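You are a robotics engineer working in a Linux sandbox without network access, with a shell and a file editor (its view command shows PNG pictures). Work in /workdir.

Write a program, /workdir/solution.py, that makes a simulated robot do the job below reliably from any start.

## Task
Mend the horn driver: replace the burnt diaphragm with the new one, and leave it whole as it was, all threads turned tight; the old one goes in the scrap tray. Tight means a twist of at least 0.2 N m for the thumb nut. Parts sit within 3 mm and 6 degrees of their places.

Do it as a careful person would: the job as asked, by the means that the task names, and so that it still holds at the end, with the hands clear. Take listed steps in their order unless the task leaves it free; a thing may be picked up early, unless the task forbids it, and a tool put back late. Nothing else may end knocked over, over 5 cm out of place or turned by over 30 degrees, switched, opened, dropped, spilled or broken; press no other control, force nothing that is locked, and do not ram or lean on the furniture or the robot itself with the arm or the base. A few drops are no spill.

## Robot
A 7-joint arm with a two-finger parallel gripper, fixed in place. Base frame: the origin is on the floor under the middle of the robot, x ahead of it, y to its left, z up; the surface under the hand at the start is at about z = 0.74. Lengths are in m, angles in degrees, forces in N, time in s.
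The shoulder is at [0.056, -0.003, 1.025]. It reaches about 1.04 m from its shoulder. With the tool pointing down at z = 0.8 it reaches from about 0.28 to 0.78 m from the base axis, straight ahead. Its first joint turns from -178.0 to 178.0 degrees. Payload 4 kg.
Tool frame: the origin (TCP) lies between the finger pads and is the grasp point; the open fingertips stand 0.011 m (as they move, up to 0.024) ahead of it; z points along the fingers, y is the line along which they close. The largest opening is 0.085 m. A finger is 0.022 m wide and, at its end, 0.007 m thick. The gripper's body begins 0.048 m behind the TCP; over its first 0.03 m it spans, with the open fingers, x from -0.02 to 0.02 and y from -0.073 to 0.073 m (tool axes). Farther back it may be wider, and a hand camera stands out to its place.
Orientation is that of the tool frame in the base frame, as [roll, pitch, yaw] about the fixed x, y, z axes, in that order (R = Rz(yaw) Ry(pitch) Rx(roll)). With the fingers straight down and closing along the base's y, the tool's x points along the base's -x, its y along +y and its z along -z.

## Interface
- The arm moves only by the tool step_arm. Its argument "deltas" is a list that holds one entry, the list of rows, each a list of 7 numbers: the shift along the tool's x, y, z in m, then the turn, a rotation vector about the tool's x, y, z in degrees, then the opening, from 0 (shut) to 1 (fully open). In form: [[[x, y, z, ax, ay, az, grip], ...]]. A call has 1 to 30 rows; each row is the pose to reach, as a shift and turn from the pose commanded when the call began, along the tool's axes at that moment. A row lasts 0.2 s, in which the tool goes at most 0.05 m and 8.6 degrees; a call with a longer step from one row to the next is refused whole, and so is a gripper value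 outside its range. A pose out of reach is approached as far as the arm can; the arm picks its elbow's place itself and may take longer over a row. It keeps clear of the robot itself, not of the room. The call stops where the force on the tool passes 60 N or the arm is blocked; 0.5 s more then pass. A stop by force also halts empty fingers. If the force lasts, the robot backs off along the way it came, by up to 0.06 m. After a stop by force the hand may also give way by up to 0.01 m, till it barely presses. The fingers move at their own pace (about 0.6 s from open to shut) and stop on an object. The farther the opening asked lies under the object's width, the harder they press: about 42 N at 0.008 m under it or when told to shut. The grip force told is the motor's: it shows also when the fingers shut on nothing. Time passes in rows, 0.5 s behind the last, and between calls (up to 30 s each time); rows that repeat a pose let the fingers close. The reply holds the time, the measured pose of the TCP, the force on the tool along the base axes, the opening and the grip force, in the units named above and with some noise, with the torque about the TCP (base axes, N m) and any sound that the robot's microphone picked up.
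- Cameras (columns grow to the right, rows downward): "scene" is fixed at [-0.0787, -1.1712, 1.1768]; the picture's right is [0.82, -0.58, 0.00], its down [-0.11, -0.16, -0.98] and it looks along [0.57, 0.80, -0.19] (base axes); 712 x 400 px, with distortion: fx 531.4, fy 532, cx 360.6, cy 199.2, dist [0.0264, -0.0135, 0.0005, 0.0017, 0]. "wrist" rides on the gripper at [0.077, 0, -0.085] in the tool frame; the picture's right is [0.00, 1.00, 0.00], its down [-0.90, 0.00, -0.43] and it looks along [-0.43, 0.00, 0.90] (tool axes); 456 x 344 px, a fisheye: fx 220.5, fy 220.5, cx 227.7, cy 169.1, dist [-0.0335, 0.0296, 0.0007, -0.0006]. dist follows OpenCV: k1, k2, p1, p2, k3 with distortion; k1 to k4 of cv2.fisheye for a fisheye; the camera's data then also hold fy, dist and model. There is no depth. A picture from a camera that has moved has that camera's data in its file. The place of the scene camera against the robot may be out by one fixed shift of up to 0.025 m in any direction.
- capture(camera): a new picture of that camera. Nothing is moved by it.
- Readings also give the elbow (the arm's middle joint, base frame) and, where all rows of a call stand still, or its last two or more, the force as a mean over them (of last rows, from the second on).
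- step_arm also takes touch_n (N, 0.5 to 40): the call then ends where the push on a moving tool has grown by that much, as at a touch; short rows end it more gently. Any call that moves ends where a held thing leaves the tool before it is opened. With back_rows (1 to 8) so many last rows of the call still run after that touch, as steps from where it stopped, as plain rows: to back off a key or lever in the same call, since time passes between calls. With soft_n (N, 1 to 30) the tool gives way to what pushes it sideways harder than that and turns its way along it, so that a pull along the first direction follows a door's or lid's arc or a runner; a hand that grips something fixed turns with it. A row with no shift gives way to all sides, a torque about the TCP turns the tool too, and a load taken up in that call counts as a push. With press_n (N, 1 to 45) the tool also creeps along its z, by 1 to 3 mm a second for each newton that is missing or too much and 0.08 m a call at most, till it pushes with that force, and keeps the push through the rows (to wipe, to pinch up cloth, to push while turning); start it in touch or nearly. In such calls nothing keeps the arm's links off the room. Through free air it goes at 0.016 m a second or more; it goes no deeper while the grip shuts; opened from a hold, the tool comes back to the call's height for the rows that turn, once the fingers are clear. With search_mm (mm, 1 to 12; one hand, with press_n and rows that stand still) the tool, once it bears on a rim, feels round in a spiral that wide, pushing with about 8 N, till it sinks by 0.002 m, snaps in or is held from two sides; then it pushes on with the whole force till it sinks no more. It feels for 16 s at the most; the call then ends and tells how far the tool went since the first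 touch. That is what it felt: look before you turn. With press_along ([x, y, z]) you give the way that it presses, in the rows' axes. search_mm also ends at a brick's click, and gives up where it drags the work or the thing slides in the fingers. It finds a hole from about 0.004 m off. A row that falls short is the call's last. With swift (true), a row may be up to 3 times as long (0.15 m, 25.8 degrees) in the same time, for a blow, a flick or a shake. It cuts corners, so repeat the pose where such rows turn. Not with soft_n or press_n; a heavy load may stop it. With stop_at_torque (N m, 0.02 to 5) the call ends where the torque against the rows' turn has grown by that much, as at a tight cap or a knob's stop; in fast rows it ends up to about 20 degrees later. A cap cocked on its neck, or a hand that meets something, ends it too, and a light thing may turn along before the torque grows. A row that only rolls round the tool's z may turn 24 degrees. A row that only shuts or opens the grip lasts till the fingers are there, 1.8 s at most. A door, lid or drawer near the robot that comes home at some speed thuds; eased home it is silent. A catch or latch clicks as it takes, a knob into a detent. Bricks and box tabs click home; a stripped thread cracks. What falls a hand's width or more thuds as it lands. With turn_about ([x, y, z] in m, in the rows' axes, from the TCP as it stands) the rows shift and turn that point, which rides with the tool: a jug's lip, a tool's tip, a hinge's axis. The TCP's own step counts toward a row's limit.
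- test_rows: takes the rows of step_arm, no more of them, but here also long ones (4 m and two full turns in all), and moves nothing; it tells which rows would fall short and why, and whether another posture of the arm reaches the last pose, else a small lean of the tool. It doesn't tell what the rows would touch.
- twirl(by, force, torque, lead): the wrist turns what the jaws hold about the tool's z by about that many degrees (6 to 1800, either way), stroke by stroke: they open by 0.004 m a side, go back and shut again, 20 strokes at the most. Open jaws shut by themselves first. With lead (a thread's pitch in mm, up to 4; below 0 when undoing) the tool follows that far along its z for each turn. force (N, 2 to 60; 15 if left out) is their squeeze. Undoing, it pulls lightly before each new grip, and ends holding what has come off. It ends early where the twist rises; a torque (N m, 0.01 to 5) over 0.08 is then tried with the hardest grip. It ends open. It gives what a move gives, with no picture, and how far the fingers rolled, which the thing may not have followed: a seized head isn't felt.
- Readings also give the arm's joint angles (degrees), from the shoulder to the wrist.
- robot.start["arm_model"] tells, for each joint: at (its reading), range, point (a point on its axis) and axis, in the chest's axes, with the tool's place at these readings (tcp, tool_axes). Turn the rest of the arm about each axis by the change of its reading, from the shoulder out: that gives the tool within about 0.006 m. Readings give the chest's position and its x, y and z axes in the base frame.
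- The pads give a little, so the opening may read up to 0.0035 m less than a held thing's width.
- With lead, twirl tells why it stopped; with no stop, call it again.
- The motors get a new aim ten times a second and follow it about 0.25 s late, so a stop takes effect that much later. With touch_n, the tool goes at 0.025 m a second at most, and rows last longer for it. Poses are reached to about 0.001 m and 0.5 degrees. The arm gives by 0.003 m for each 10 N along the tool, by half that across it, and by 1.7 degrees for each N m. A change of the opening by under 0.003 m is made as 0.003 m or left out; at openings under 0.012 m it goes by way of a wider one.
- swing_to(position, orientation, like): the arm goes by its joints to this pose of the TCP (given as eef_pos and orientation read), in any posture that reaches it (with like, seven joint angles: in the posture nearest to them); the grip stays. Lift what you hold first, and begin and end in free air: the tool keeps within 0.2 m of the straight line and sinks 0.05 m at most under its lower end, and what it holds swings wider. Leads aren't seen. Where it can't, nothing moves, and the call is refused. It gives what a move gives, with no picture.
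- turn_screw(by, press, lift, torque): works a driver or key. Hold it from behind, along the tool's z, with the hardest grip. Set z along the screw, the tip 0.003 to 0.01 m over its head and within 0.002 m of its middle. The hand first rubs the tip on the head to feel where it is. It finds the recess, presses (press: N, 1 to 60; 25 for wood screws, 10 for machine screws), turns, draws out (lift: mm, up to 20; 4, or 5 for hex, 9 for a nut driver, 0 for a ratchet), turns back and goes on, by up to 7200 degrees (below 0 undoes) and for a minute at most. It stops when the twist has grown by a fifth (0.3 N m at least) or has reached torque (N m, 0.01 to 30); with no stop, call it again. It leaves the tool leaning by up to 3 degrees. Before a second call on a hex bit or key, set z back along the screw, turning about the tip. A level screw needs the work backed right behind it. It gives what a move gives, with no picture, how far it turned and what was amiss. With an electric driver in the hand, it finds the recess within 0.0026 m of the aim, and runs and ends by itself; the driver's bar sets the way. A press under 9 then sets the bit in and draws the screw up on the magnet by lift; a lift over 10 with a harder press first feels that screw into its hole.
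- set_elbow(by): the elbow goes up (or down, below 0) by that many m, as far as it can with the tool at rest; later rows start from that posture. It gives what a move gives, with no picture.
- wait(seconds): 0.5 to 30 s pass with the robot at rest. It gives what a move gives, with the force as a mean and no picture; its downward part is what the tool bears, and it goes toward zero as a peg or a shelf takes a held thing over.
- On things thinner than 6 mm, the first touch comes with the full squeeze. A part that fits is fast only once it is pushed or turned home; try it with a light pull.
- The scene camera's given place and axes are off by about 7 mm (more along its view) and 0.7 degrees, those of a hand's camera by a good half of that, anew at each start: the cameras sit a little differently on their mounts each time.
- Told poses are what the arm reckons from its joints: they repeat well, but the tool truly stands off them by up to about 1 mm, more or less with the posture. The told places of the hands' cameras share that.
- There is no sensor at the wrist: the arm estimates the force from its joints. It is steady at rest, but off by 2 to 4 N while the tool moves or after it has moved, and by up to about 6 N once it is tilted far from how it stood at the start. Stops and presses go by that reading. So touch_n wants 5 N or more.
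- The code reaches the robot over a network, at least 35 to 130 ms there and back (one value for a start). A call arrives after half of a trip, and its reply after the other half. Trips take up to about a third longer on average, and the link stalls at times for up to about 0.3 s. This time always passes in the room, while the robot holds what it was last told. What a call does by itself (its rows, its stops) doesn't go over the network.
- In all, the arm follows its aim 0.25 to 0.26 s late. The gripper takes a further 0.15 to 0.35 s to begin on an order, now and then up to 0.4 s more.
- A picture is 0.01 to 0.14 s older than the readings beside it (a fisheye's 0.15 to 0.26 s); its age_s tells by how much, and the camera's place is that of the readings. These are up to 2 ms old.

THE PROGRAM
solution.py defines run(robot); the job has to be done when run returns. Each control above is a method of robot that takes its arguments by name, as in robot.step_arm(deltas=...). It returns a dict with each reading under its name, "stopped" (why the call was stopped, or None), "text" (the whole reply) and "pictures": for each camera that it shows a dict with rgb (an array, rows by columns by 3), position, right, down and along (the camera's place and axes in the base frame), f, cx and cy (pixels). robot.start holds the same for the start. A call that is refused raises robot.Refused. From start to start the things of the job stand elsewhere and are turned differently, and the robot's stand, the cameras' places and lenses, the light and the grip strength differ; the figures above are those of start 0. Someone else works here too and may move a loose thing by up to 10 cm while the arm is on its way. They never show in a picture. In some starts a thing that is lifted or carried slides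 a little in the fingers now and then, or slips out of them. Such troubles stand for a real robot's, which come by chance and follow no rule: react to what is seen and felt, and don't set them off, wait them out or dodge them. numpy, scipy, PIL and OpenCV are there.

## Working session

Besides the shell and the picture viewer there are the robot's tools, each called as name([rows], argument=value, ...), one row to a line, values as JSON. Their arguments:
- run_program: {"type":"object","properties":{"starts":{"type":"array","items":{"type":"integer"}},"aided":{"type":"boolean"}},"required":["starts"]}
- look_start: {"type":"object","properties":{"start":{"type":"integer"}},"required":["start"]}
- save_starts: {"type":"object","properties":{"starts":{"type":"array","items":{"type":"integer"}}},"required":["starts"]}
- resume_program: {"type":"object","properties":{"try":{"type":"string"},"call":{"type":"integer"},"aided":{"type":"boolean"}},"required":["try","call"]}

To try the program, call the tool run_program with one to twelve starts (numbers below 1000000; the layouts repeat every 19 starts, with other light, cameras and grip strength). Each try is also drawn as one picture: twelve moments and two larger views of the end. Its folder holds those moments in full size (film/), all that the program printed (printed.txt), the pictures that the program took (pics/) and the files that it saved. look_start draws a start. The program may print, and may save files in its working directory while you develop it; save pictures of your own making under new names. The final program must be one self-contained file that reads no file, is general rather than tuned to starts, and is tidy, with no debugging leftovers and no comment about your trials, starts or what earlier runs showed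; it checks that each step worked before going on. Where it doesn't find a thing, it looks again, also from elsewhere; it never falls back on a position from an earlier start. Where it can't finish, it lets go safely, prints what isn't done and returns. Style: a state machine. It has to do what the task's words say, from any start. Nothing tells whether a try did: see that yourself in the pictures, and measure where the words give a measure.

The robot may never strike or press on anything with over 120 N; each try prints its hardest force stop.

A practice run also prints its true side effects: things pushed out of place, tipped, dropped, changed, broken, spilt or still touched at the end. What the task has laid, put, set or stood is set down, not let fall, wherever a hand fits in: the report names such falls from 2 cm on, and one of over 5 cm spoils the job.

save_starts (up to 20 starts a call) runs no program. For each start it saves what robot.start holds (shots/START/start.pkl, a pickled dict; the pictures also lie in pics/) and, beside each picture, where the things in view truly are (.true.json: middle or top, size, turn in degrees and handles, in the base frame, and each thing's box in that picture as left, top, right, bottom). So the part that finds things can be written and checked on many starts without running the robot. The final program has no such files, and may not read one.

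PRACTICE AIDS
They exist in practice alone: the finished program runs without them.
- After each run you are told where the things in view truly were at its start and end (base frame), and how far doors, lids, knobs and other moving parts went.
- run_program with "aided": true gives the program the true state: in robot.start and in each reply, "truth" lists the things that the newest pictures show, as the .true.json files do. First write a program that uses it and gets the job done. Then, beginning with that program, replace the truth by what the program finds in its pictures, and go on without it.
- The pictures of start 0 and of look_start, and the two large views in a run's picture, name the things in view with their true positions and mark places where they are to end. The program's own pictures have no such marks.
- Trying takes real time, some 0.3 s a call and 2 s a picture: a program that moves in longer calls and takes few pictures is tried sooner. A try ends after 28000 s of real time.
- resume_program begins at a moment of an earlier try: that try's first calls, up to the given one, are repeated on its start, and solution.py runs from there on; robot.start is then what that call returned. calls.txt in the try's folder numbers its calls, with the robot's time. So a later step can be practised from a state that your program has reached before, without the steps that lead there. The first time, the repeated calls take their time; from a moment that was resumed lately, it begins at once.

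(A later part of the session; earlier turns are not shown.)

View /tmp/m.png

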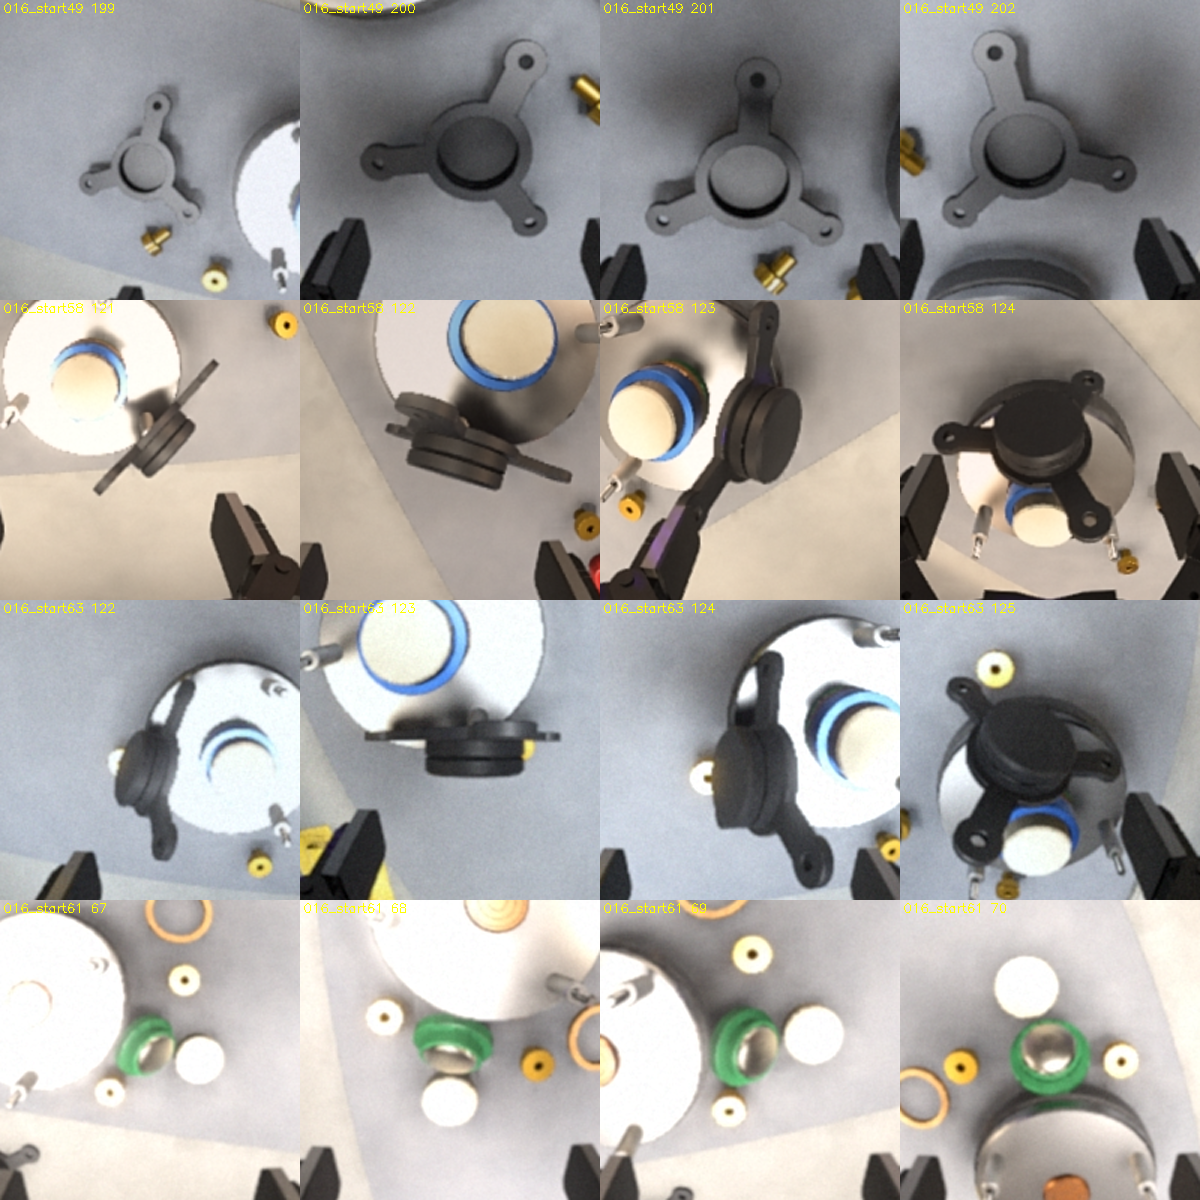

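```bash
cd /workdir; grep -A40 '^LOCATE BURNT' runs/016_start48/out.txt | grep -v "stops so far.: .1, the hardest at 60 N.} None" | cut -c1-250 | head -24; echo; grep -h 'passed its limit' runs/016_start*/out.txt | grep SETBACK | cut -c50-90 | sort | uniq -c | sort -rn | head; echo; grep -h -B3 -A1 'fingers do not' runs/016_start*/out.txt | cut -c1-210; grep -h 'does not get to' runs/016_start{49,57,63}/out.txt | cut -c50-200 | head -8
```

```text
LOCATE BURNT DIAPHRAGM (SEAT) call 225 t 636 real 1323
  SETBACK there is no room to take the burnt diaphragm | at [656.5 117.1 828.7] [15.4  0.1  0.3] [-8.8, 60.6, -47.6, 64.7, 42.6, 71.4, -20.5] 
SEARCH BURNT DIAPHRAGM (LOST) call 225 t 636 real 1447
    p63 study 0.65 err [-1.   0.1 -6.8] tilt 9.5/0 hint [582. 256.] cpu 14
LOCATE BURNT DIAPHRAGM (ASTRAY) call 235 t 683 real 1544
  SETBACK there is no room to take the burnt diaphragm | at [582.3 256.7 917.3] [158.2  -0.2  -0.2] [-1.2, 62.4, -75.3, 65.6, 59.3, 89.3, 97.7] 
SEARCH BURNT DIAPHRAGM (LOST) call 235 t 683 real 1638
    p67 study 0.67 err [-1. -0. -7.] tilt 9.8/0 hint [584. 256.] cpu 12
LOCATE BURNT DIAPHRAGM (ASTRAY) call 245 t 732 real 1705
  SETBACK there is no room to take the burnt diaphragm | at [583.8 255.3 917.5] [102.1   0.2  -0.2] [-0.4, 58.8, -67.7, 65.6, 52.6, 85.0, 44.8] 
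SEARCH BURNT DIAPHRAGM (LOST) call 245 t 732 real 1774
    p71 study 0.68 err [-1.2  0.5 -7.1] tilt 7.7/0 hint [582. 256.] cpu 14
GIVE_UP BURNT DIAPHRAGM (ASTRAY) call 255 t 779 real 1837
WITHDRAW BURNT DIAPHRAGM (ASTRAY) call 255 t 779 real 1837
END 256 794.6 1849 left 9 there is no room to take the burnt diaphragm

      1  | at [845.9   1.7 867.6] [ 30.   -0.9 -1
      1  | at [ 909.3 -162.3  889.4] [122.8 -10.8
      1  | at [ 906.  -152.1  866.4] [ 20.8  -5.6
      1  | at [ 904.6 -168.4  905.6] [ 79.5  -7.5
      1  | at [ 904.2 -158.4  905.8] [ 69.7  -7.4
      1  | at [ 903.8 -164.2  905.2] [ 74.1  -7.5
      1  | at [ 901.9 -145.   902.7] [ 86.6  -6.3
      1  | at [ 901.4 -133.8  902.3] [ 75.6  -5.2
      1  | at [ 901.2 -153.6  902.5] [ 96.4  -6.8
      1  | at [ 900.9 -158.1  901.6] [ 57.8  -7.2

    p42 fit_lying 0.77 err [-1.5  0.4  0.7] tilt 0.0/0 
TAKE FELT DAMPER (SEAT) call 181 t 567 real 1144
    p43 fit_lying 0.65 err [-1.1  0.2  0.7] tilt 0.0/0 
  SETBACK the fingers do not hold the felt damper | at [619.4  98.3 901.7] [143.2  -0.2   0. ] [-10.2, 48.7, -42.0, 70.9, 32.1, 72.0, 111.6] 
LOCATE FELT DAMPER (SEAT) call 187 t 576 real 1166
--
TAKE FELT DAMPER (BENCH) call 340 t 846 real 1739
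    p95 fit_lying 0.56 err [-0.2  0.4  0.2] tilt 0.0/0 
    >> 344 step_arm {} stopped in row 1: the held thing left the tool; the commanded pose is now the measured one [-3.3, 43.5, 0.2, 96.6, -0.2, 40.1, -18.7]
  SETBACK the fingers do not hold the felt damper | at [549.3 -27.6 819.1] [-22.2  -0.    0.2] [-3.2, 39.4, 0.3, 95.2, -0.2, 45.5, -18.7] 
LOCATE FELT DAMPER (BENCH) call 346 t 856 real 1761
--
    p184 fit_lying 0.39 err [-0.5 -2.9 -5.3] tilt 0.0/24 
TAKE FELT DAMPER (ASTRAY) call 544 t 1384 real 2731
    p185 fit_lying 0.37 err [-0.1 -4.2 -5.3] tilt 0.0/24 
  SETBACK the fingers do not hold the felt damper | at [616.5  88.6 901.6] [-82.4  -0.2  -0. ] [17.3, 41.6, 15.6, 73.6, -11.1, 66.4, -83.4] 
LOCATE FELT DAMPER (ASTRAY) call 550 t 1393 real 2751
--
TAKE BURNT DIAPHRAGM (ASTRAY) call 253 t 679 real 1370
    p70 fit_lying 0.55 err [-0.2 -0.4 -0.7] tilt 1.1/0 
    >> 257 step_arm {} stopped in row 1: the held thing left the tool; the commanded pose is now the measured one [-20.5, 53.0, -36.6, 73.8, 32.5, 62.8, 12.2]
  SETBACK the fingers do not hold the burnt diaphragm | at [637.5 -24.9 873.5] [31.6 -0.1 -0.6] [-20.7, 50.1, -37.5, 71.6, 30.6, 67.4, 13.7] 
LOCATE BURNT DIAPHRAGM (ASTRAY) call 259 t 687 real 1385
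--
    p71 fit_lying 0.64 err [-0.4 -0.9 -0.7] tilt 1.1/0 
TAKE BURNT DIAPHRAGM (ASTRAY) call 261 t 690 real 1390
    p72 fit_lying 0.53 err [-0.7 -0.4 -0.7] tilt 1.1/0 
  SETBACK the fingers do not hold the burnt diaphragm | at [637.3 -26.7 865.3] [ 1.5 -0.6 -0.8] [-17.4, 48.5, -29.8, 72.7, 25.2, 64.2, -13.1] 
LOCATE BURNT DIAPHRAGM (ASTRAY) call 267 t 698 real 1402
 | at [847.9 -97.9 861.8] [ 69.6  -1.8 -14.6] [-9.0, 73.3, -16.0, 15.1, 15.9, 77.4, 74.4] 
 | at [ 906.  -152.1  866.4] [ 20.8  -5.6 -26.3] [-11.8, 75.5, -19.1, 13.8, 20.9, 64.7, 27.6] stopped in row 7: the force on the tool passed its limit 
 | at [862.7 -84.  872.3] [-129.    -2.2  -17.4] [-6.4, 72.4, -4.7, 15.0, 5.2, 75.2, -123.9] 
 | at [ 852.8 -207.8  876.5] [-94.2  -4.6 -19.6] [-16.1, 72.2, -8.9, 15.9, 8.3, 72.0, -80.5] 
 | at [ 853.  -208.8  868. ] [ 68.5  -4.7 -18.9] [-18.6, 76.4, -47.0, 12.6, 47.1, 75.5, 77.8] 
 | at [ 854.  -212.9  875.9] [-89.   -5.  -20.2] [-17.8, 72.2, -19.7, 17.4, 19.5, 70.5, -77.1] 
 | at [ 852.1 -218.1  871.9] [-126.7   -5.7  -19.8] [-16.5, 71.8, -8.7, 17.7, 9.1, 70.1, -112.9] 
 | at [ 852.3 -214.1  870.6] [117.4  -4.5 -19.7] [-20.8, 76.6, -58.3, 15.5, 58.0, 74.9, 124.9] 
```

```bash
cd /workdir; wc -l src/*; cat build.sh; cat src/a_*.py src/b_*.py
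```

```text
  201 src/a_geometry.py
   69 src/b_parts.py
  198 src/c_vision.py
  146 src/d_chart.py
  139 src/e_arm.py
  350 src/f_bench.py
  155 src/g_find.py
  473 src/h_job.py
 1731 total
#!/bin/bash
# usage: build.sh final | build.sh [extra]
cd /workdir
if [ "$1" = final ]; then cat src/[a-h]_*.py > solution.py
else cat src/[a-h]_*.py dev/harness.py $(for x in "$@"; do echo dev/x_$x.py; done) > solution.py; fi
python -m py_compile solution.py && wc -l solution.py
"""Mends the horn driver: takes it apart, scraps the burnt diaphragm, and rebuilds it round the new one.

The wrist camera finds every part by fitting a model's edges to its pictures, before each grasp,
in the hand and after each release. Parts are set down and seated by touch. A part that has been
moved or has slipped out is searched for, turned upright if need be, and the job goes on.
"""
import itertools
from dataclasses import dataclass
from enum import Enum, auto
from functools import cached_property, lru_cache
from typing import NamedTuple

import cv2
import numpy as np
from scipy.spatial.transform import Rotation

MM = 1e-3
UP = np.array([0.0, 0.0, 1.0])


# ---------------------------------------------------------------- geometry

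def pose(place=(0, 0, 0), turn=(0, 0, 0)):
    """A 4 x 4 pose from a place and a rotation vector in degrees."""
    matrix = np.eye(4)
    matrix[:3, :3] = cv2.Rodrigues(np.radians(np.array(turn, float)))[0]
    matrix[:3, 3] = place
    return matrix


def nudged(frame, shift=(0, 0, 0), turn=(0, 0, 0)):
    """The frame shifted along, and turned about, the base axes through its own origin."""
    result = pose(turn=turn) @ frame
    result[:3, 3] = frame[:3, 3] + shift
    return result


def inverse(frame):
    return np.linalg.inv(frame)


def placed(frame, points):
    return np.asarray(points) @ frame[:3, :3].T + frame[:3, 3]


def turn_of(frame):
    return Rotation.from_matrix(frame[:3, :3]).as_rotvec(degrees=True)


def turn_between(start, end):
    """The shortest rotation vector that takes one unit vector to another."""
    axis = np.cross(start, end)
    sine, cosine = np.linalg.norm(axis), np.dot(start, end)
    axis = axis / sine if sine > 1e-9 else np.array([1.0, 0, 0])
    return axis * np.degrees(np.arctan2(sine, cosine))


def tilt_of(frame):
    return np.degrees(np.arccos(np.clip(frame[2, 2], -1, 1)))


def bearing(vector):
    return np.degrees(np.arctan2(vector[1], vector[0]))


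def heading(angle):
    return np.array([np.cos(np.radians(angle)), np.sin(np.radians(angle)), 0.0])


def wrap(angle, period=360):
    return (angle + period / 2) % period - period / 2


def apart(one, other):
    """The distance between two places, seen from above."""
    return np.hypot(one[0] - other[0], one[1] - other[1])


def unit(vectors):
    return vectors / np.maximum(np.linalg.norm(vectors, axis=-1, keepdims=True), 1e-12)


class Shape:
    """A solid made of upright tubes (x, y, bore radius, radius, bottom, top) and of boxes
    (turn about z, x from, x to, y from, y to, z from, z to), given in mm. Of the rounded
    tubes only the top rim is a visible edge."""

    def __init__(self, tubes=(), boxes=(), rounded=(), spacing=1.5, edged=True):
        self.walls = np.array(tubes, float).reshape(-1, 6) * MM
        self.tubes = np.array([*tubes, *rounded], float).reshape(-1, 6) * MM
        self.boxes = [(pose(turn=UP * box[0])[:3, :3], np.array(box[1::2]) * MM, np.array(box[2::2]) * MM)
                      for box in boxes]
        self.spacing = spacing * MM
        if edged:
            self.points, self.tangents = self.creases()

    def rims(self):
        """Every rim of a tube and long edge of a box, as points and their directions."""
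        for index, (x, y, bore, radius, bottom, top) in enumerate(self.tubes):
            for r, z in itertools.product((bore, radius), (bottom, top) if index < len(self.walls) else (top,)):
                if r > 0:
                    angle = np.linspace(0, 2 * np.pi, max(16, int(2 * np.pi * r / self.spacing)), endpoint=False)
                    yield (np.c_[x + r * np.cos(angle), y + r * np.sin(angle), 0 * angle + z],
                           np.c_[-np.sin(angle), np.cos(angle), 0 * angle])
        for axes, low, high in self.boxes:
            x = np.arange(low[0] + self.spacing / 2, high[0], self.spacing)
            for y, z in itertools.product((low[1], high[1]), (low[2], high[2])):
                yield np.c_[x, 0 * x + y, 0 * x + z] @ axes.T, np.tile(axes[:, 0], (len(x), 1))

    def creases(self):
        """Those rims where the surface really bends, each once."""
        points, tangents = (np.vstack(group) for group in zip(*self.rims()))
        across = np.cross(tangents, UP)
        filled = sum(self.distance(points + 0.2 * MM * (a * across + b * UP)) < 0 for a in (-1, 1) for b in (-1, 1))
        keep = np.intersect1d(np.flatnonzero(filled % 2), np.unique(points.round(5), axis=0, return_index=True)[1])
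        return points[keep], tangents[keep]

    def edges(self, eye):
        """The creases and the outlines of the round walls, as seen from the eye."""
        points, tangents = [self.points], [self.tangents]
        for x, y, _, radius, bottom, top in self.walls:
            sight = eye[:2] - (x, y)
            if np.hypot(*sight) > radius * 1.05:
                z = np.arange(bottom + self.spacing, top - self.spacing / 2, self.spacing)
                for side in (-1, 1):
                    angle = np.arctan2(sight[1], sight[0]) + side * np.arccos(radius / np.hypot(*sight))
                    points.append(np.c_[0 * z + x + radius * np.cos(angle), 0 * z + y + radius * np.sin(angle), z])
                    tangents.append(np.tile(UP, (len(z), 1)))
        return np.vstack(points), np.vstack(tangents)

    def distance(self, points):
        """How far each point lies outside the solid (below 0: inside)."""
        nearest = np.full(points.shape[:-1], np.inf)
        for x, y, bore, radius, bottom, top in self.tubes:
            r = np.hypot(points[..., 0] - x, points[..., 1] - y)
            across = np.maximum(r - radius, bore - r) if bore else r - radius
            along = np.maximum(points[..., 2] - top, bottom - points[..., 2])
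            nearest = np.minimum(nearest, np.where((across > 0) & (along > 0), np.hypot(across, along),
                                                   np.maximum(across, along)))
        for axes, low, high in self.boxes:
            over = np.abs(points @ axes - (low + high) / 2) - (high - low) / 2
            nearest = np.minimum(nearest, np.linalg.norm(np.maximum(over, 0), axis=-1) + np.minimum(over.max(-1), 0))
        return nearest

    def hides(self, points, eye, slack=0.1 * MM):
        """Whether the solid, shrunk by the slack, lies between each point and the eye."""
        sight = eye - points + 1e-12
        hidden = np.zeros(len(points), bool)
        if len(self.tubes):
            x, y, bore, radius, bottom, top = self.tubes.T[..., None]
            ends = [(level - points[:, 2]) / sight[:, 2] for level in (bottom + slack, top - slack)]
            first, last = np.maximum(np.minimum(*ends), 0), np.minimum(np.maximum(*ends), 1)
            dx, dy = points[:, 0] - x, points[:, 1] - y
            closest = -(dx * sight[:, 0] + dy * sight[:, 1]) / (sight[:, 0] ** 2 + sight[:, 1] ** 2)
            r_first, r_last, r_least = (np.hypot(dx + t * sight[:, 0], dy + t * sight[:, 1])
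                                        for t in (first, last, np.clip(closest, first, last)))
            hidden |= ((first < last) & (r_least < radius - slack)
                       & (np.maximum(r_first, r_last) > bore + slack * (bore > 0))).any(0)
        for axes, low, high in self.boxes:
            ends = [(corner - points @ axes) / (sight @ axes) for corner in (low + slack, high - slack)]
            hidden |= np.maximum(np.minimum(*ends).max(1), 0) < np.minimum(np.maximum(*ends).min(1), 1)
        return hidden

    def skin(self, spacing):
        """Points all over the outside of the solid."""
        def spread(low, high):
            return np.linspace(low, high, int(np.ceil((high - low) / spacing)) + 1)

        points = []
        for x, y, _, radius, bottom, top in self.tubes:
            for z in spread(bottom, top):
                angle = spread(0, 2 * np.pi * radius)[1:] / radius
                points.append(np.c_[x + radius * np.cos(angle), y + radius * np.sin(angle), 0 * angle + z])
        for axes, low, high in self.boxes:
            grid = np.array(list(itertools.product(*map(spread, low, high))))
            points.append(grid[(np.isclose(grid, low) | np.isclose(grid, high)).any(1)] @ axes.T)
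        return np.vstack(points)


def fingertip(opening):
    """How far the fingertips stand ahead of the TCP at this opening."""
    return (11 + 0.94 * (np.sqrt(57.15 ** 2 - (opening / MM / 2 - 4.9) ** 2) - 43)) * MM


def finger_boxes(opening):
    tip, half = fingertip(opening) / MM, opening / MM / 2
    return [(side, *box) for side in (0, 180) for box in (
        (-11, 11, half, half + 7.5, tip - 19, tip), (-11, 11, half, half + 15, tip - 40, tip - 19),
        (-19, 19, max(half - 10, 0), half + 30, -50, tip - 40), (-20, 20, 0, 73, -78, -48))]


@lru_cache(None)
def hand_skin(*openings):
    """Points on the fingers at these openings and on all behind them, in the tool frame, with
    the room that each is to keep."""
    behind = Shape([(0, 0, 0, 40, -150, -78), (0, 0, 0, 48, -350, -150)],
                   [(0, 30, 102, -18, 18, -115, -73), (0, 30, 82, -47, 47, -165, -133), (0, -54, -30, -20, 20, -115, -73)],
                   edged=False)
    points = np.vstack([behind.skin(14 * MM)] + [Shape(boxes=finger_boxes(opening), edged=False).skin(7 * MM)
                                                  for opening in openings])
    return points, np.clip(MM + 0.1 * (fingertip(max(openings)) - points[:, 2]), MM, 10 * MM)


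# ---------------------------------------------------------------- the things of the job

TABLE_HEIGHT = 0.74
THIRDS = (0, 120, 240)
STUDS = [60 * heading(angle)[:2] for angle in THIRDS]
MAGNET = Shape([(0, 0, 0, 71.5, -8, 0), (0, 0, 0, 75.9, -48, -8)]
               + [(*at, 0, 6, 0, 35) for at in STUDS] + [(*at, 0, 2.8, 35, 55) for at in STUDS], spacing=2)
MAGNET_HEIGHT, CAP_HEIGHT = 56 * MM, 58.4 * MM
THREAD_LENGTH, PITCH = 6 * MM, 1 * MM
MAT_HALF, MAT_HEIGHT = np.array([0.44, 0.16]), 8 * MM
MAT = Shape(boxes=[(0, -440, 440, -160, 160, -8, 0)], edged=False)
TRAY = Shape(boxes=[box for turn, long, wide in ((0, 61, 56), (90, 56, 61), (180, 61, 56), (270, 56, 61))
                    for box in ((turn, -long, long, 0, wide, 0, 4), (turn, -long, long, wide, wide + 4, 0, 24))], edged=False)
TRAY_FLOOR = 4 * MM
TRAY_COLOUR = (350, 368, 0.35, 1)


@dataclass(frozen=True, eq=False)
class Kind:
    """What a part looks like and how it is handled. Sizes are in mm, heights over its foot."""
    name: str
    shape: Shape
    height: float
    radius: float
    rim: tuple                # radius and height of its plainest circle
    colour: tuple             # hue from, hue to, saturation from, saturation to
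    bands: tuple              # width, bottom and top of each place to hold it by, the usual one first
    tips: float               # height of the fingertips in the usual hold
    lead_in: float            # how far over its seat it first meets what guides it
    shade: int = 0            # a grey part is lighter (1) or darker (-1) than the bench
    reversible: bool = False  # both faces are alike
    soft: bool = False        # it squashes in the grip

    @property
    def middle(self):
        return UP * self.height / 2 * MM

    @property
    def members(self):
        return [(self.shape, np.eye(4))]

    @cached_property
    def skin(self):
        return self.shape.skin(3 * MM)


DIAPHRAGM = Shape([(0, 0, 19, 29, 0, 9), (0, 0, 0, 22.25, 9, 18.3)], rounded=[(0, 0, 0, 19.7, 18.3, 19)])
BURNT = Kind('burnt diaphragm', DIAPHRAGM, 25, 29, (29, 9), (6, 26, 0.25, 1), ((57.5, 0, 9),), 2, 8)
NEW = Kind('new diaphragm', DIAPHRAGM, 25, 29, (29, 9), (105, 170, 0.14, 1), ((57.5, 0, 9),), 2, 8)
GASKET = Kind('cork gasket', Shape([(0, 0, 23.35, 28.9, 0, 8)]),
              8, 29, (28.9, 8), (22, 70, 0.2, 0.7), ((57.5, 0, 8),), 2, 14, reversible=True)
RING = Kind('clamp ring', Shape([(0, 0, 23.4, 28.8, 0, 17), (0, 0, 18.4, 23.4, 8, 9.6)]),
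            17, 29, (28.8, 17), (192, 235, 0.3, 1), ((57.5, 0, 17),), 3, 8, reversible=True)
FELT = Kind('felt damper', Shape([(0, 0, 0, 22.1, 0, 19.5)]),
            19.5, 22, (22.1, 19.5), (0, 360, 0, 0.36), ((44, 0, 19.5),), 9, 8, shade=1, reversible=True, soft=True)
COVER = Kind('back cover',
             Shape([(0, 0, 0, 31.9, 0, 6), (0, 0, 0, 27, 6, 22.2)] + [(*at, 4, 12.3, 0, 6) for at in STUDS],
                   [(angle, 20, 54, -8.1, 8.1, 0, 6) for angle in THIRDS], [(0, 0, 0, 25, 22.2, 23.7)]),
             24, 73, (27, 22.2), (0, 360, 0, 0.25), ((54, 6, 22),), 8, 20, shade=-1)
NUT = Kind('thumb nut', Shape([(0, 0, 3.3, 7, 0, 18), (0, 0, 3.3, 12.65, 18, 28)], spacing=1),
           28, 13, (12.65, 28), (30, 68, 0.3, 1), ((25, 18, 28), (14, 0, 17)), 9, 8)
SEAT_HEIGHTS = {BURNT: 0, NEW: 0, GASKET: 9, RING: 17, FELT: 26.5, COVER: 35, NUT: 41}


def seat_of(kind, stud=(0, 0)):
    """A part's pose in the assembled driver, from the middle of the magnet's top."""
    return pose(np.array([*stud, SEAT_HEIGHTS[kind]]) * MM)
```

```bash
cd /workdir; cat src/c_*.py src/d_*.py
```

```text
# ---------------------------------------------------------------- seeing

class Fit(NamedTuple):
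    support: float
    pose: np.ndarray


class View:
    """One picture of the wrist camera, with the tool's pose and opening when it was taken."""

    def __init__(self, picture, mount, correction, opening):
        self.rgb = picture['rgb']
        self.told = camera_pose(picture)
        self.tool = self.told @ inverse(mount)
        self.camera = self.told @ correction
        self.focal = np.array([picture['f'], picture.get('fy', picture['f'])])
        self.middle = np.array([picture['cx'], picture['cy']])
        self.lens = np.array(picture['dist'][:4])
        self.fingers = Shape(boxes=finger_boxes(opening), edged=False)
        fine = cv2.resize(self.rgb.astype(np.float32), None, fx=2, fy=2, interpolation=cv2.INTER_CUBIC)
        fine = cv2.GaussianBlur(fine, (0, 0), 0.8)
        level = cv2.GaussianBlur(fine.mean(2), (0, 0), 5)[..., None] + 25
        dx, dy = (cv2.Sobel(fine, cv2.CV_32F, *order, scale=0.25) / level for order in ((1, 0), (0, 1)))
        self.slopes = np.dstack([(dx * dx).mean(2), (dx * dy).mean(2), (dy * dy).mean(2)])

    @property
    def eye(self):
        return self.camera[:3, 3]

    def pixels(self, points, camera=None):
        local = placed(inverse(self.camera if camera is None else camera), points)
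        r = np.maximum(np.hypot(local[..., 0], local[..., 1]), 1e-9)
        angle = np.minimum(np.arctan2(r, local[..., 2]), 1.6)
        bent = angle * (1 + np.polyval([*self.lens[::-1], 0], angle ** 2))
        return local[..., :2] * (bent / r)[..., None] * self.focal + self.middle

    def rays(self, pixels):
        flat = (np.asarray(pixels, float) - self.middle) / self.focal
        bent = np.maximum(np.linalg.norm(flat, axis=-1, keepdims=True), 1e-9)
        angle = bent
        for _ in range(8):
            angle = bent / (1 + np.polyval([*self.lens[::-1], 0], angle ** 2))
        return np.concatenate([flat / bent * np.sin(angle), np.cos(angle)], -1) @ self.camera[:3, :3].T

    def shows(self, points, bodies=()):
        """Whether each point is in the picture and hidden by neither fingers nor bodies."""
        pixels = self.pixels(points)
        seen = ((pixels > 4) & (pixels < np.array(self.rgb.shape[1::-1]) - 5)).all(1)
        seen &= np.linalg.norm((pixels - self.middle) / self.focal, axis=1) < 1.02
        for shape, frame, slack in [(self.fingers, self.tool, -0.7 * MM), *((*body, 0.1 * MM) for body in bodies)]:
            back = inverse(frame)
            seen[seen] = ~shape.hides(placed(back, points[seen]), placed(back, self.eye), slack)
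        return seen

    def contrast(self, pixels, normals):
        """The relative change of colour across an edge with this normal, less that along it."""
        xx, xy, yy = np.moveaxis(sample(self.slopes, 2 * pixels + 0.5), -1, 0)
        across = xx * normals[..., 0] ** 2 + 2 * xy * normals[..., 0] * normals[..., 1] + yy * normals[..., 1] ** 2
        return np.sqrt(np.maximum(2 * across - xx - yy, 0))

    def edge_offsets(self, pixels, normals, reach):
        """How far off along each normal the nearest clear edge lies, and how clear it is (0 to 1)."""
        steps = np.arange(-reach - 0.5, reach + 0.6, 0.25)
        profile = self.contrast(pixels[:, None] + steps[:, None] * normals[:, None], normals[:, None])
        profile = cv2.GaussianBlur(profile, (5, 1), 1.0)
        before, here, after = profile[:, :-2], profile[:, 1:-1], profile[:, 2:]
        merit = ((here > before) & (here >= after)) * np.sqrt(here) * np.exp(-(steps[1:-1] / reach) ** 2)
        best = np.arange(len(pixels)), merit.argmax(1)
        between = (after - before)[best] / np.maximum(2 * (2 * here - before - after)[best], 1e-9)
        return steps[1:-1][best[1]] + 0.25 * np.clip(between, -0.5, 0.5), clearness(here[best]) * (merit[best] > 0)


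def camera_pose(picture):
    frame = pose(picture['position'])
    frame[:3, :3] = Rotation.from_matrix(np.array([picture[k] for k in ('right', 'down', 'along')]).T).as_matrix()
    return frame


def sample(image, pixels):
    """The image's values at these pixels, interpolated."""
    flat = pixels.reshape(-1, 2).astype(np.float32)
    grid = np.pad(flat, ((0, 256 - len(flat) % 256), (0, 0))).reshape(-1, 256, 2)
    values = cv2.remap(image, grid, None, cv2.INTER_LINEAR)
    return values.reshape(-1, *image.shape[2:])[:len(flat)].reshape(*pixels.shape[:-1], *image.shape[2:])


def clearness(contrast):
    return contrast ** 2 / (contrast ** 2 + 0.035 ** 2)


def visible_edges(view, bodies, others=()):
    """The edge points of the bodies (shape, pose) that the view should show: for each, its
    body's index, its place on that body, its pixel and the edge's normal there."""
    owners, points, world, ahead = [], [], [], []
    for index, (shape, frame) in enumerate(bodies):
        own, tangents = shape.edges(placed(inverse(frame), view.eye))
        owners.append(np.full(len(own), index))
        points.append(own)
        world.append(placed(frame, own))
        ahead.append(placed(frame, own + tangents * 0.1 * MM))
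    owners, points, world, ahead = map(np.concatenate, (owners, points, world, ahead))
    seen = view.shows(world, [*bodies, *others])
    pixels = view.pixels(world[seen])
    along = unit(view.pixels(ahead[seen]) - pixels)
    return owners[seen], points[seen], pixels, along[:, ::-1] * (1, -1)


def edge_slopes(view, scene, values, owners, points, normals):
    """By how many pixels each edge point moves along its normal for a unit of each value."""
    def project(trial):
        bodies, correction = scene(trial)
        frames = np.array([frame for _, frame in bodies])[owners]
        world = np.einsum('nij,nj->ni', frames[:, :3, :3], points) + frames[:, :3, 3]
        return view.pixels(world, None if correction is None else view.told @ correction)

    now = project(values)
    return np.stack([((project(values + step) - now) * normals).sum(1) for step in np.eye(len(values)) * 0.01], 1) * 100


def adjust(views, scene, spreads, others=(), reaches=(5, 4, 3, 2, 1.5, 1.5), values=None):
    """Fits the values (mm or degrees, expected within their spreads of 0) for which the edges of
    scene(values) = (bodies, camera correction or None) lie on the edges of the views."""
    spreads = np.array(spreads, float)
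    values = np.zeros(len(spreads)) if values is None else np.array(values, float)
    for reach in reaches:
        bodies, correction = scene(values)
        found = []
        for view in views:
            if correction is not None:
                view.camera = view.told @ correction
            owners, points, pixels, normals = visible_edges(view, bodies, others)
            if len(pixels):
                found.append((edge_slopes(view, scene, values, owners, points, normals),
                              *view.edge_offsets(pixels, normals, reach)))
        if not found:
            break
        slopes, offsets, clear = map(np.concatenate, zip(*found))
        step = np.zeros(len(values))
        for width in (reach, reach / 2, reach / 3, reach / 3):
            weights = clear / (1 + ((offsets - slopes @ step) / width) ** 2) ** 2
            step = np.linalg.solve((slopes.T * weights) @ slopes + np.diag(spreads ** -2),
                                   (slopes.T * weights) @ offsets - values / spreads ** 2)
        values = values + step
    return values


def support(views, bodies, others=()):
    """The share of the bodies' edges that the views confirm (0 to 1)."""
    marks = [np.zeros(10)]
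    for view in views:
        _, _, pixels, normals = visible_edges(view, bodies, others)
        if len(pixels):
            offsets, clear = view.edge_offsets(pixels, normals, 1.5)
            marks.append(clear * np.exp(-(offsets / 1.0) ** 2))
    return np.concatenate(marks).mean()


def bodies_of(members, frame):
    """The bodies of a thing that is made of these members (shape, pose in it) and has this pose."""
    return [(shape, frame @ own) for shape, own in members]


def refine(views, members, start, spreads, others=(), axes=np.eye(4)):
    """The fit of one thing from a start pose. The spreads are those of its shift along, and its
    turn about, the given axes."""
    def moved(values):
        return nudged(start, axes[:3, :3] @ values[:3] * MM, axes[:3, :3] @ values[3:])

    found = moved(adjust(views, lambda values: (bodies_of(members, moved(values)), None), spreads, others))
    return Fit(support(views, bodies_of(members, found), others), found)


def best_shift(views, bodies, span, others=()):
    """The level shift, of up to span, that lays the bodies' edges best on those of the views, and its merit."""
    steps = np.linspace(-span, span, 2 * int(span / MM) + 1)
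    shifts = np.array(list(itertools.product(steps, steps, [0])))
    merits, count = -np.linalg.norm(shifts, axis=1), 10
    for view in views:
        owners, points, _, normals = visible_edges(view, bodies, others)
        some = slice(None, None, 1 + len(points) // 200)
        world = np.array([placed(bodies[owner][1], point) for owner, point in zip(owners[some], points[some])])
        if len(world):
            merits = merits + clearness(view.contrast(view.pixels(world + shifts[:, None]), normals[some]) / 2).sum(1)
            count += len(world)
    return shifts[merits.argmax()], merits.max() / count


def match(views, members, starts, span, spreads, others=(), keep=3):
    """The best fit from those starts that look most promising after a level shift."""
    shifts = [best_shift(views, bodies_of(members, start), span, others) for start in starts]
    order = np.argsort([-merit for _, merit in shifts])[:keep]
    return best_of(refine(views, members, nudged(starts[index], shifts[index][0]), spreads, others) for index in order)


def best_of(fits):
    return max(fits, key=lambda fit: fit.support, default=Fit(0, np.eye(4)))


# ---------------------------------------------------------------- the bench from above

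CELL = 2 * MM
CHART = np.stack(np.meshgrid(np.arange(0.2, 1.0, CELL), np.arange(-0.7, 0.75, CELL), [0.0], indexing='ij'), -1)[:, :, 0]


def cell_of(points):
    """Places as pixels of the chart."""
    return (np.asarray(points)[..., 1::-1] - CHART[0, 0, 1::-1]) / CELL


def chart_of(view, image, height, bodies=()):
    """An image of the view laid out on the level at this height, and where that is seen."""
    points = CHART + UP * height
    seen = view.shows(points[::2, ::2].reshape(-1, 3), bodies).reshape(points[::2, ::2].shape[:2])
    seen = cv2.resize(seen.astype(np.float32), points.shape[1::-1]) > 0.99
    return sample(image, view.pixels(points)), seen


def blur(image, sigma):
    return cv2.GaussianBlur(image.astype(np.float32), (0, 0), sigma)


def bench_grey(view, height):
    """The bench's colour in this view, which is taken as grey."""
    colours, seen = chart_of(view, view.rgb, height)
    colours = colours[seen & (np.hypot(CHART[..., 0] - 0.58, CHART[..., 1] / 2) < 0.2)]
    return np.median(colours[colours.mean(1) >= np.percentile(colours.mean(1), 30)], 0) + 1


def hsv_of(rgb, grey):
    return cv2.cvtColor(((rgb + 6.0) / (grey + 6.0)).astype(np.float32), cv2.COLOR_RGB2HSV)


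def coloured(hsv, colour):
    first, last, least, most = colour
    return ((hsv[..., 0] - first) % 360 <= last - first) & (hsv[..., 1] >= least) & (hsv[..., 1] <= most)


def likeness(view, kind, grey, known=()):
    """Which pixels have the part's colour and show none of the known bodies."""
    hsv = hsv_of(blur(view.rgb, 0.6), grey)
    around = cv2.medianBlur(np.clip(hsv[::2, ::2, 2] * 100, 1, 255).astype(np.uint8), 75)
    lightness = hsv[..., 2] * 100 / cv2.resize(around, hsv.shape[1::-1])
    shade = {0: hsv[..., 2] > 0.15, 1: lightness > 1.13, -1: lightness < 0.78}[kind.shade]
    mask = (coloured(hsv, kind.colour) & shade).astype(np.float32)
    for shape, frame in known:
        outline = cv2.convexHull(view.pixels(placed(frame, shape.points * 1.1)).round().astype(np.int32))
        cv2.fillConvexPoly(mask, outline, 0)
    return mask


def circle_chart(view, radius, height):
    """For each cell, how much of a level circle about it lies on edges (0 to 1)."""
    colours, seen = chart_of(view, view.rgb.astype(np.float32), height)
    level = blur(colours.mean(2), 3)[..., None] + 25
    dx, dy = (cv2.Sobel(colours, cv2.CV_32F, *order, scale=0.125) / level for order in ((1, 0), (0, 1)))
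    strength = (dx * dx + dy * dy).mean(2)
    scale = seen / (strength + 0.025 ** 2)
    half = int(radius / CELL) + 3
    y, x = np.mgrid[-half:half + 1, -half:half + 1]
    ring = np.exp(-(np.hypot(x, y) - radius / CELL) ** 2)
    angle = 2 * np.arctan2(y, x)
    return sum(cv2.filter2D(slope.mean(2) * scale, -1, ring * wave / ring.sum()) for slope, wave in (
        (dx * dx - dy * dy, np.cos(angle)), (2 * dx * dy, np.sin(angle)))).clip(0).astype(np.float32)


def part_chart(view, kind, floor, grey, known=()):
    """For each cell, how likely the part lies there, on a floor at this height."""
    radius, height = np.array(kind.rim) * MM
    tint, seen = chart_of(view, likeness(view, kind, grey, known), floor + height * 0.8)
    patch = np.clip(2.5 * (blur(tint * seen, 0.75 * radius / CELL) - blur(tint * seen, 2 * radius / CELL)), 0, 0.6)
    circle = cv2.dilate(circle_chart(view, radius, floor + height), None)
    if kind.shade:
        return blur(circle * patch * 2, 1)
    return blur(patch * (0.6 + circle) + 0.4 * circle * (kind is NUT), 1)


def peaks(chart, least, gap):
    """The places of the chart's peaks, the highest first."""
    tops = (chart >= least) & (chart == cv2.dilate(chart, np.ones((2 * int(gap / CELL) + 1,) * 2)))
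    return CHART[tops][np.argsort(-chart[tops])]


def spot_driver(view, top, grey):
    """The rough pose of the assembled driver, whose magnet's top is at about this height."""
    nuts = cv2.dilate(part_chart(view, NUT, top + SEAT_HEIGHTS[NUT] * MM, grey), None)
    body = sum(cv2.dilate(circle_chart(view, radius * MM, top + height * MM), None, iterations=2)
               for radius, height in ((COVER.rim[0], SEAT_HEIGHTS[COVER] + COVER.rim[1]), (73, 0)))
    fits = []
    for yaw in range(0, 120, 3):
        chart = body * np.prod([sample(nuts, cell_of(CHART + 0.06 * heading(yaw + third))) + 0.05
                                for third in THIRDS], 0) ** (1 / 3)
        fits.append(Fit(chart.max(), pose(CHART.reshape(-1, 3)[chart.argmax()] + UP * top, UP * yaw)))
    return best_of(fits)


def spot_tray(view, floor, grey):
    """The rough pose of the red tray, or None."""
    red, seen = chart_of(view, coloured(hsv_of(blur(view.rgb, 0.6), grey), TRAY_COLOUR).astype(np.float32), floor + 0.02)
    red = cv2.morphologyEx(((red > 0.5) & seen).astype(np.uint8), cv2.MORPH_CLOSE, np.ones((9, 9)))
    for outline in sorted(cv2.findContours(red, cv2.RETR_EXTERNAL, cv2.CHAIN_APPROX_NONE)[0], key=len, reverse=True):
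        corners = cv2.boxPoints(cv2.minAreaRect(outline))[:, ::-1] * CELL + CHART[0, 0, :2]
        sides = sorted(np.diff(corners[:3], axis=0), key=np.linalg.norm)
        if np.linalg.norm(sides[0]) > 0.11 and np.linalg.norm(sides[1]) < 0.16:
            return pose([*corners.mean(0), floor], UP * bearing(sides[1]))
    return None


def merged_chart(views, height, bodies):
    """The bench's colours from several views, and where they are known."""
    total, weight = 0, 0
    for view in views:
        colours, seen = chart_of(view, view.rgb.astype(np.float32), height, bodies)
        share = np.minimum(cv2.distanceTransform(seen.astype(np.uint8), cv2.DIST_L2, 3), 40)
        total, weight = total + colours * share[..., None], weight + share
    return total / np.maximum(weight, 1e-6)[..., None], weight > 0


def spot_mat(colours, plain, inside):
    """The pose of the mat, which is bluer than the table."""
    blueness = np.log((colours[..., 2] + 6) / (colours[..., :2].mean(2) + 6))
    share = blur(plain, 1.5)
    blueness = blur(blueness * plain, 1.5) / np.maximum(share, 1e-3)
    known = np.dstack([blueness, share > 0.7]).astype(np.float32)
    border = [(MAT_HALF * np.roll((side, along), axis), np.roll((side, 0), axis)) for axis in (0, 1) for side in (-1, 1)
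              for along in np.linspace(-0.95, 0.95, int(MAT_HALF[1 - axis] / 0.01))]
    border, outward = (np.array(group) @ (1, 1j) for group in zip(*border))

    def merits(middles, yaw, gap):
        ends = [middles[:, None] + (border + side * gap * outward) * np.exp(1j * np.radians(yaw)) for side in (-1, 1)]
        inner, outer = (sample(known, cell_of(np.stack([end.real, end.imag], -1))) for end in ends)
        return (np.clip(inner[..., 0] - outer[..., 0], -0.05, 0.05) * inner[..., 1] * outer[..., 1]).mean(1)

    middle, yaw = complex(*inside[:2]), 90.0
    for spans, step, turns, gap in ((MAT_HALF, 0.012, np.arange(-90, 90, 2.5), 0.014),
                                    ((0.03, 0.016), 0.004, np.arange(-3, 3.1, 0.6), 0.007),
                                    ((0.008, 0.005), 0.001, np.arange(-0.8, 0.9, 0.2), 0.003)):
        shifts = np.add.outer(np.arange(-spans[0], spans[0], step), 1j * np.arange(-spans[1], spans[1], step)).ravel()
        trials = [(middle + shifts * np.exp(1j * np.radians(yaw + turn)), yaw + turn) for turn in turns]
        scores = np.array([merits(*trial, gap) for trial in trials])
        turn, shift = np.unravel_index(scores.argmax(), scores.shape)
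        middle, yaw = trials[turn][0][shift], trials[turn][1]
    return pose([middle.real, middle.imag, inside[2]], UP * yaw)
```

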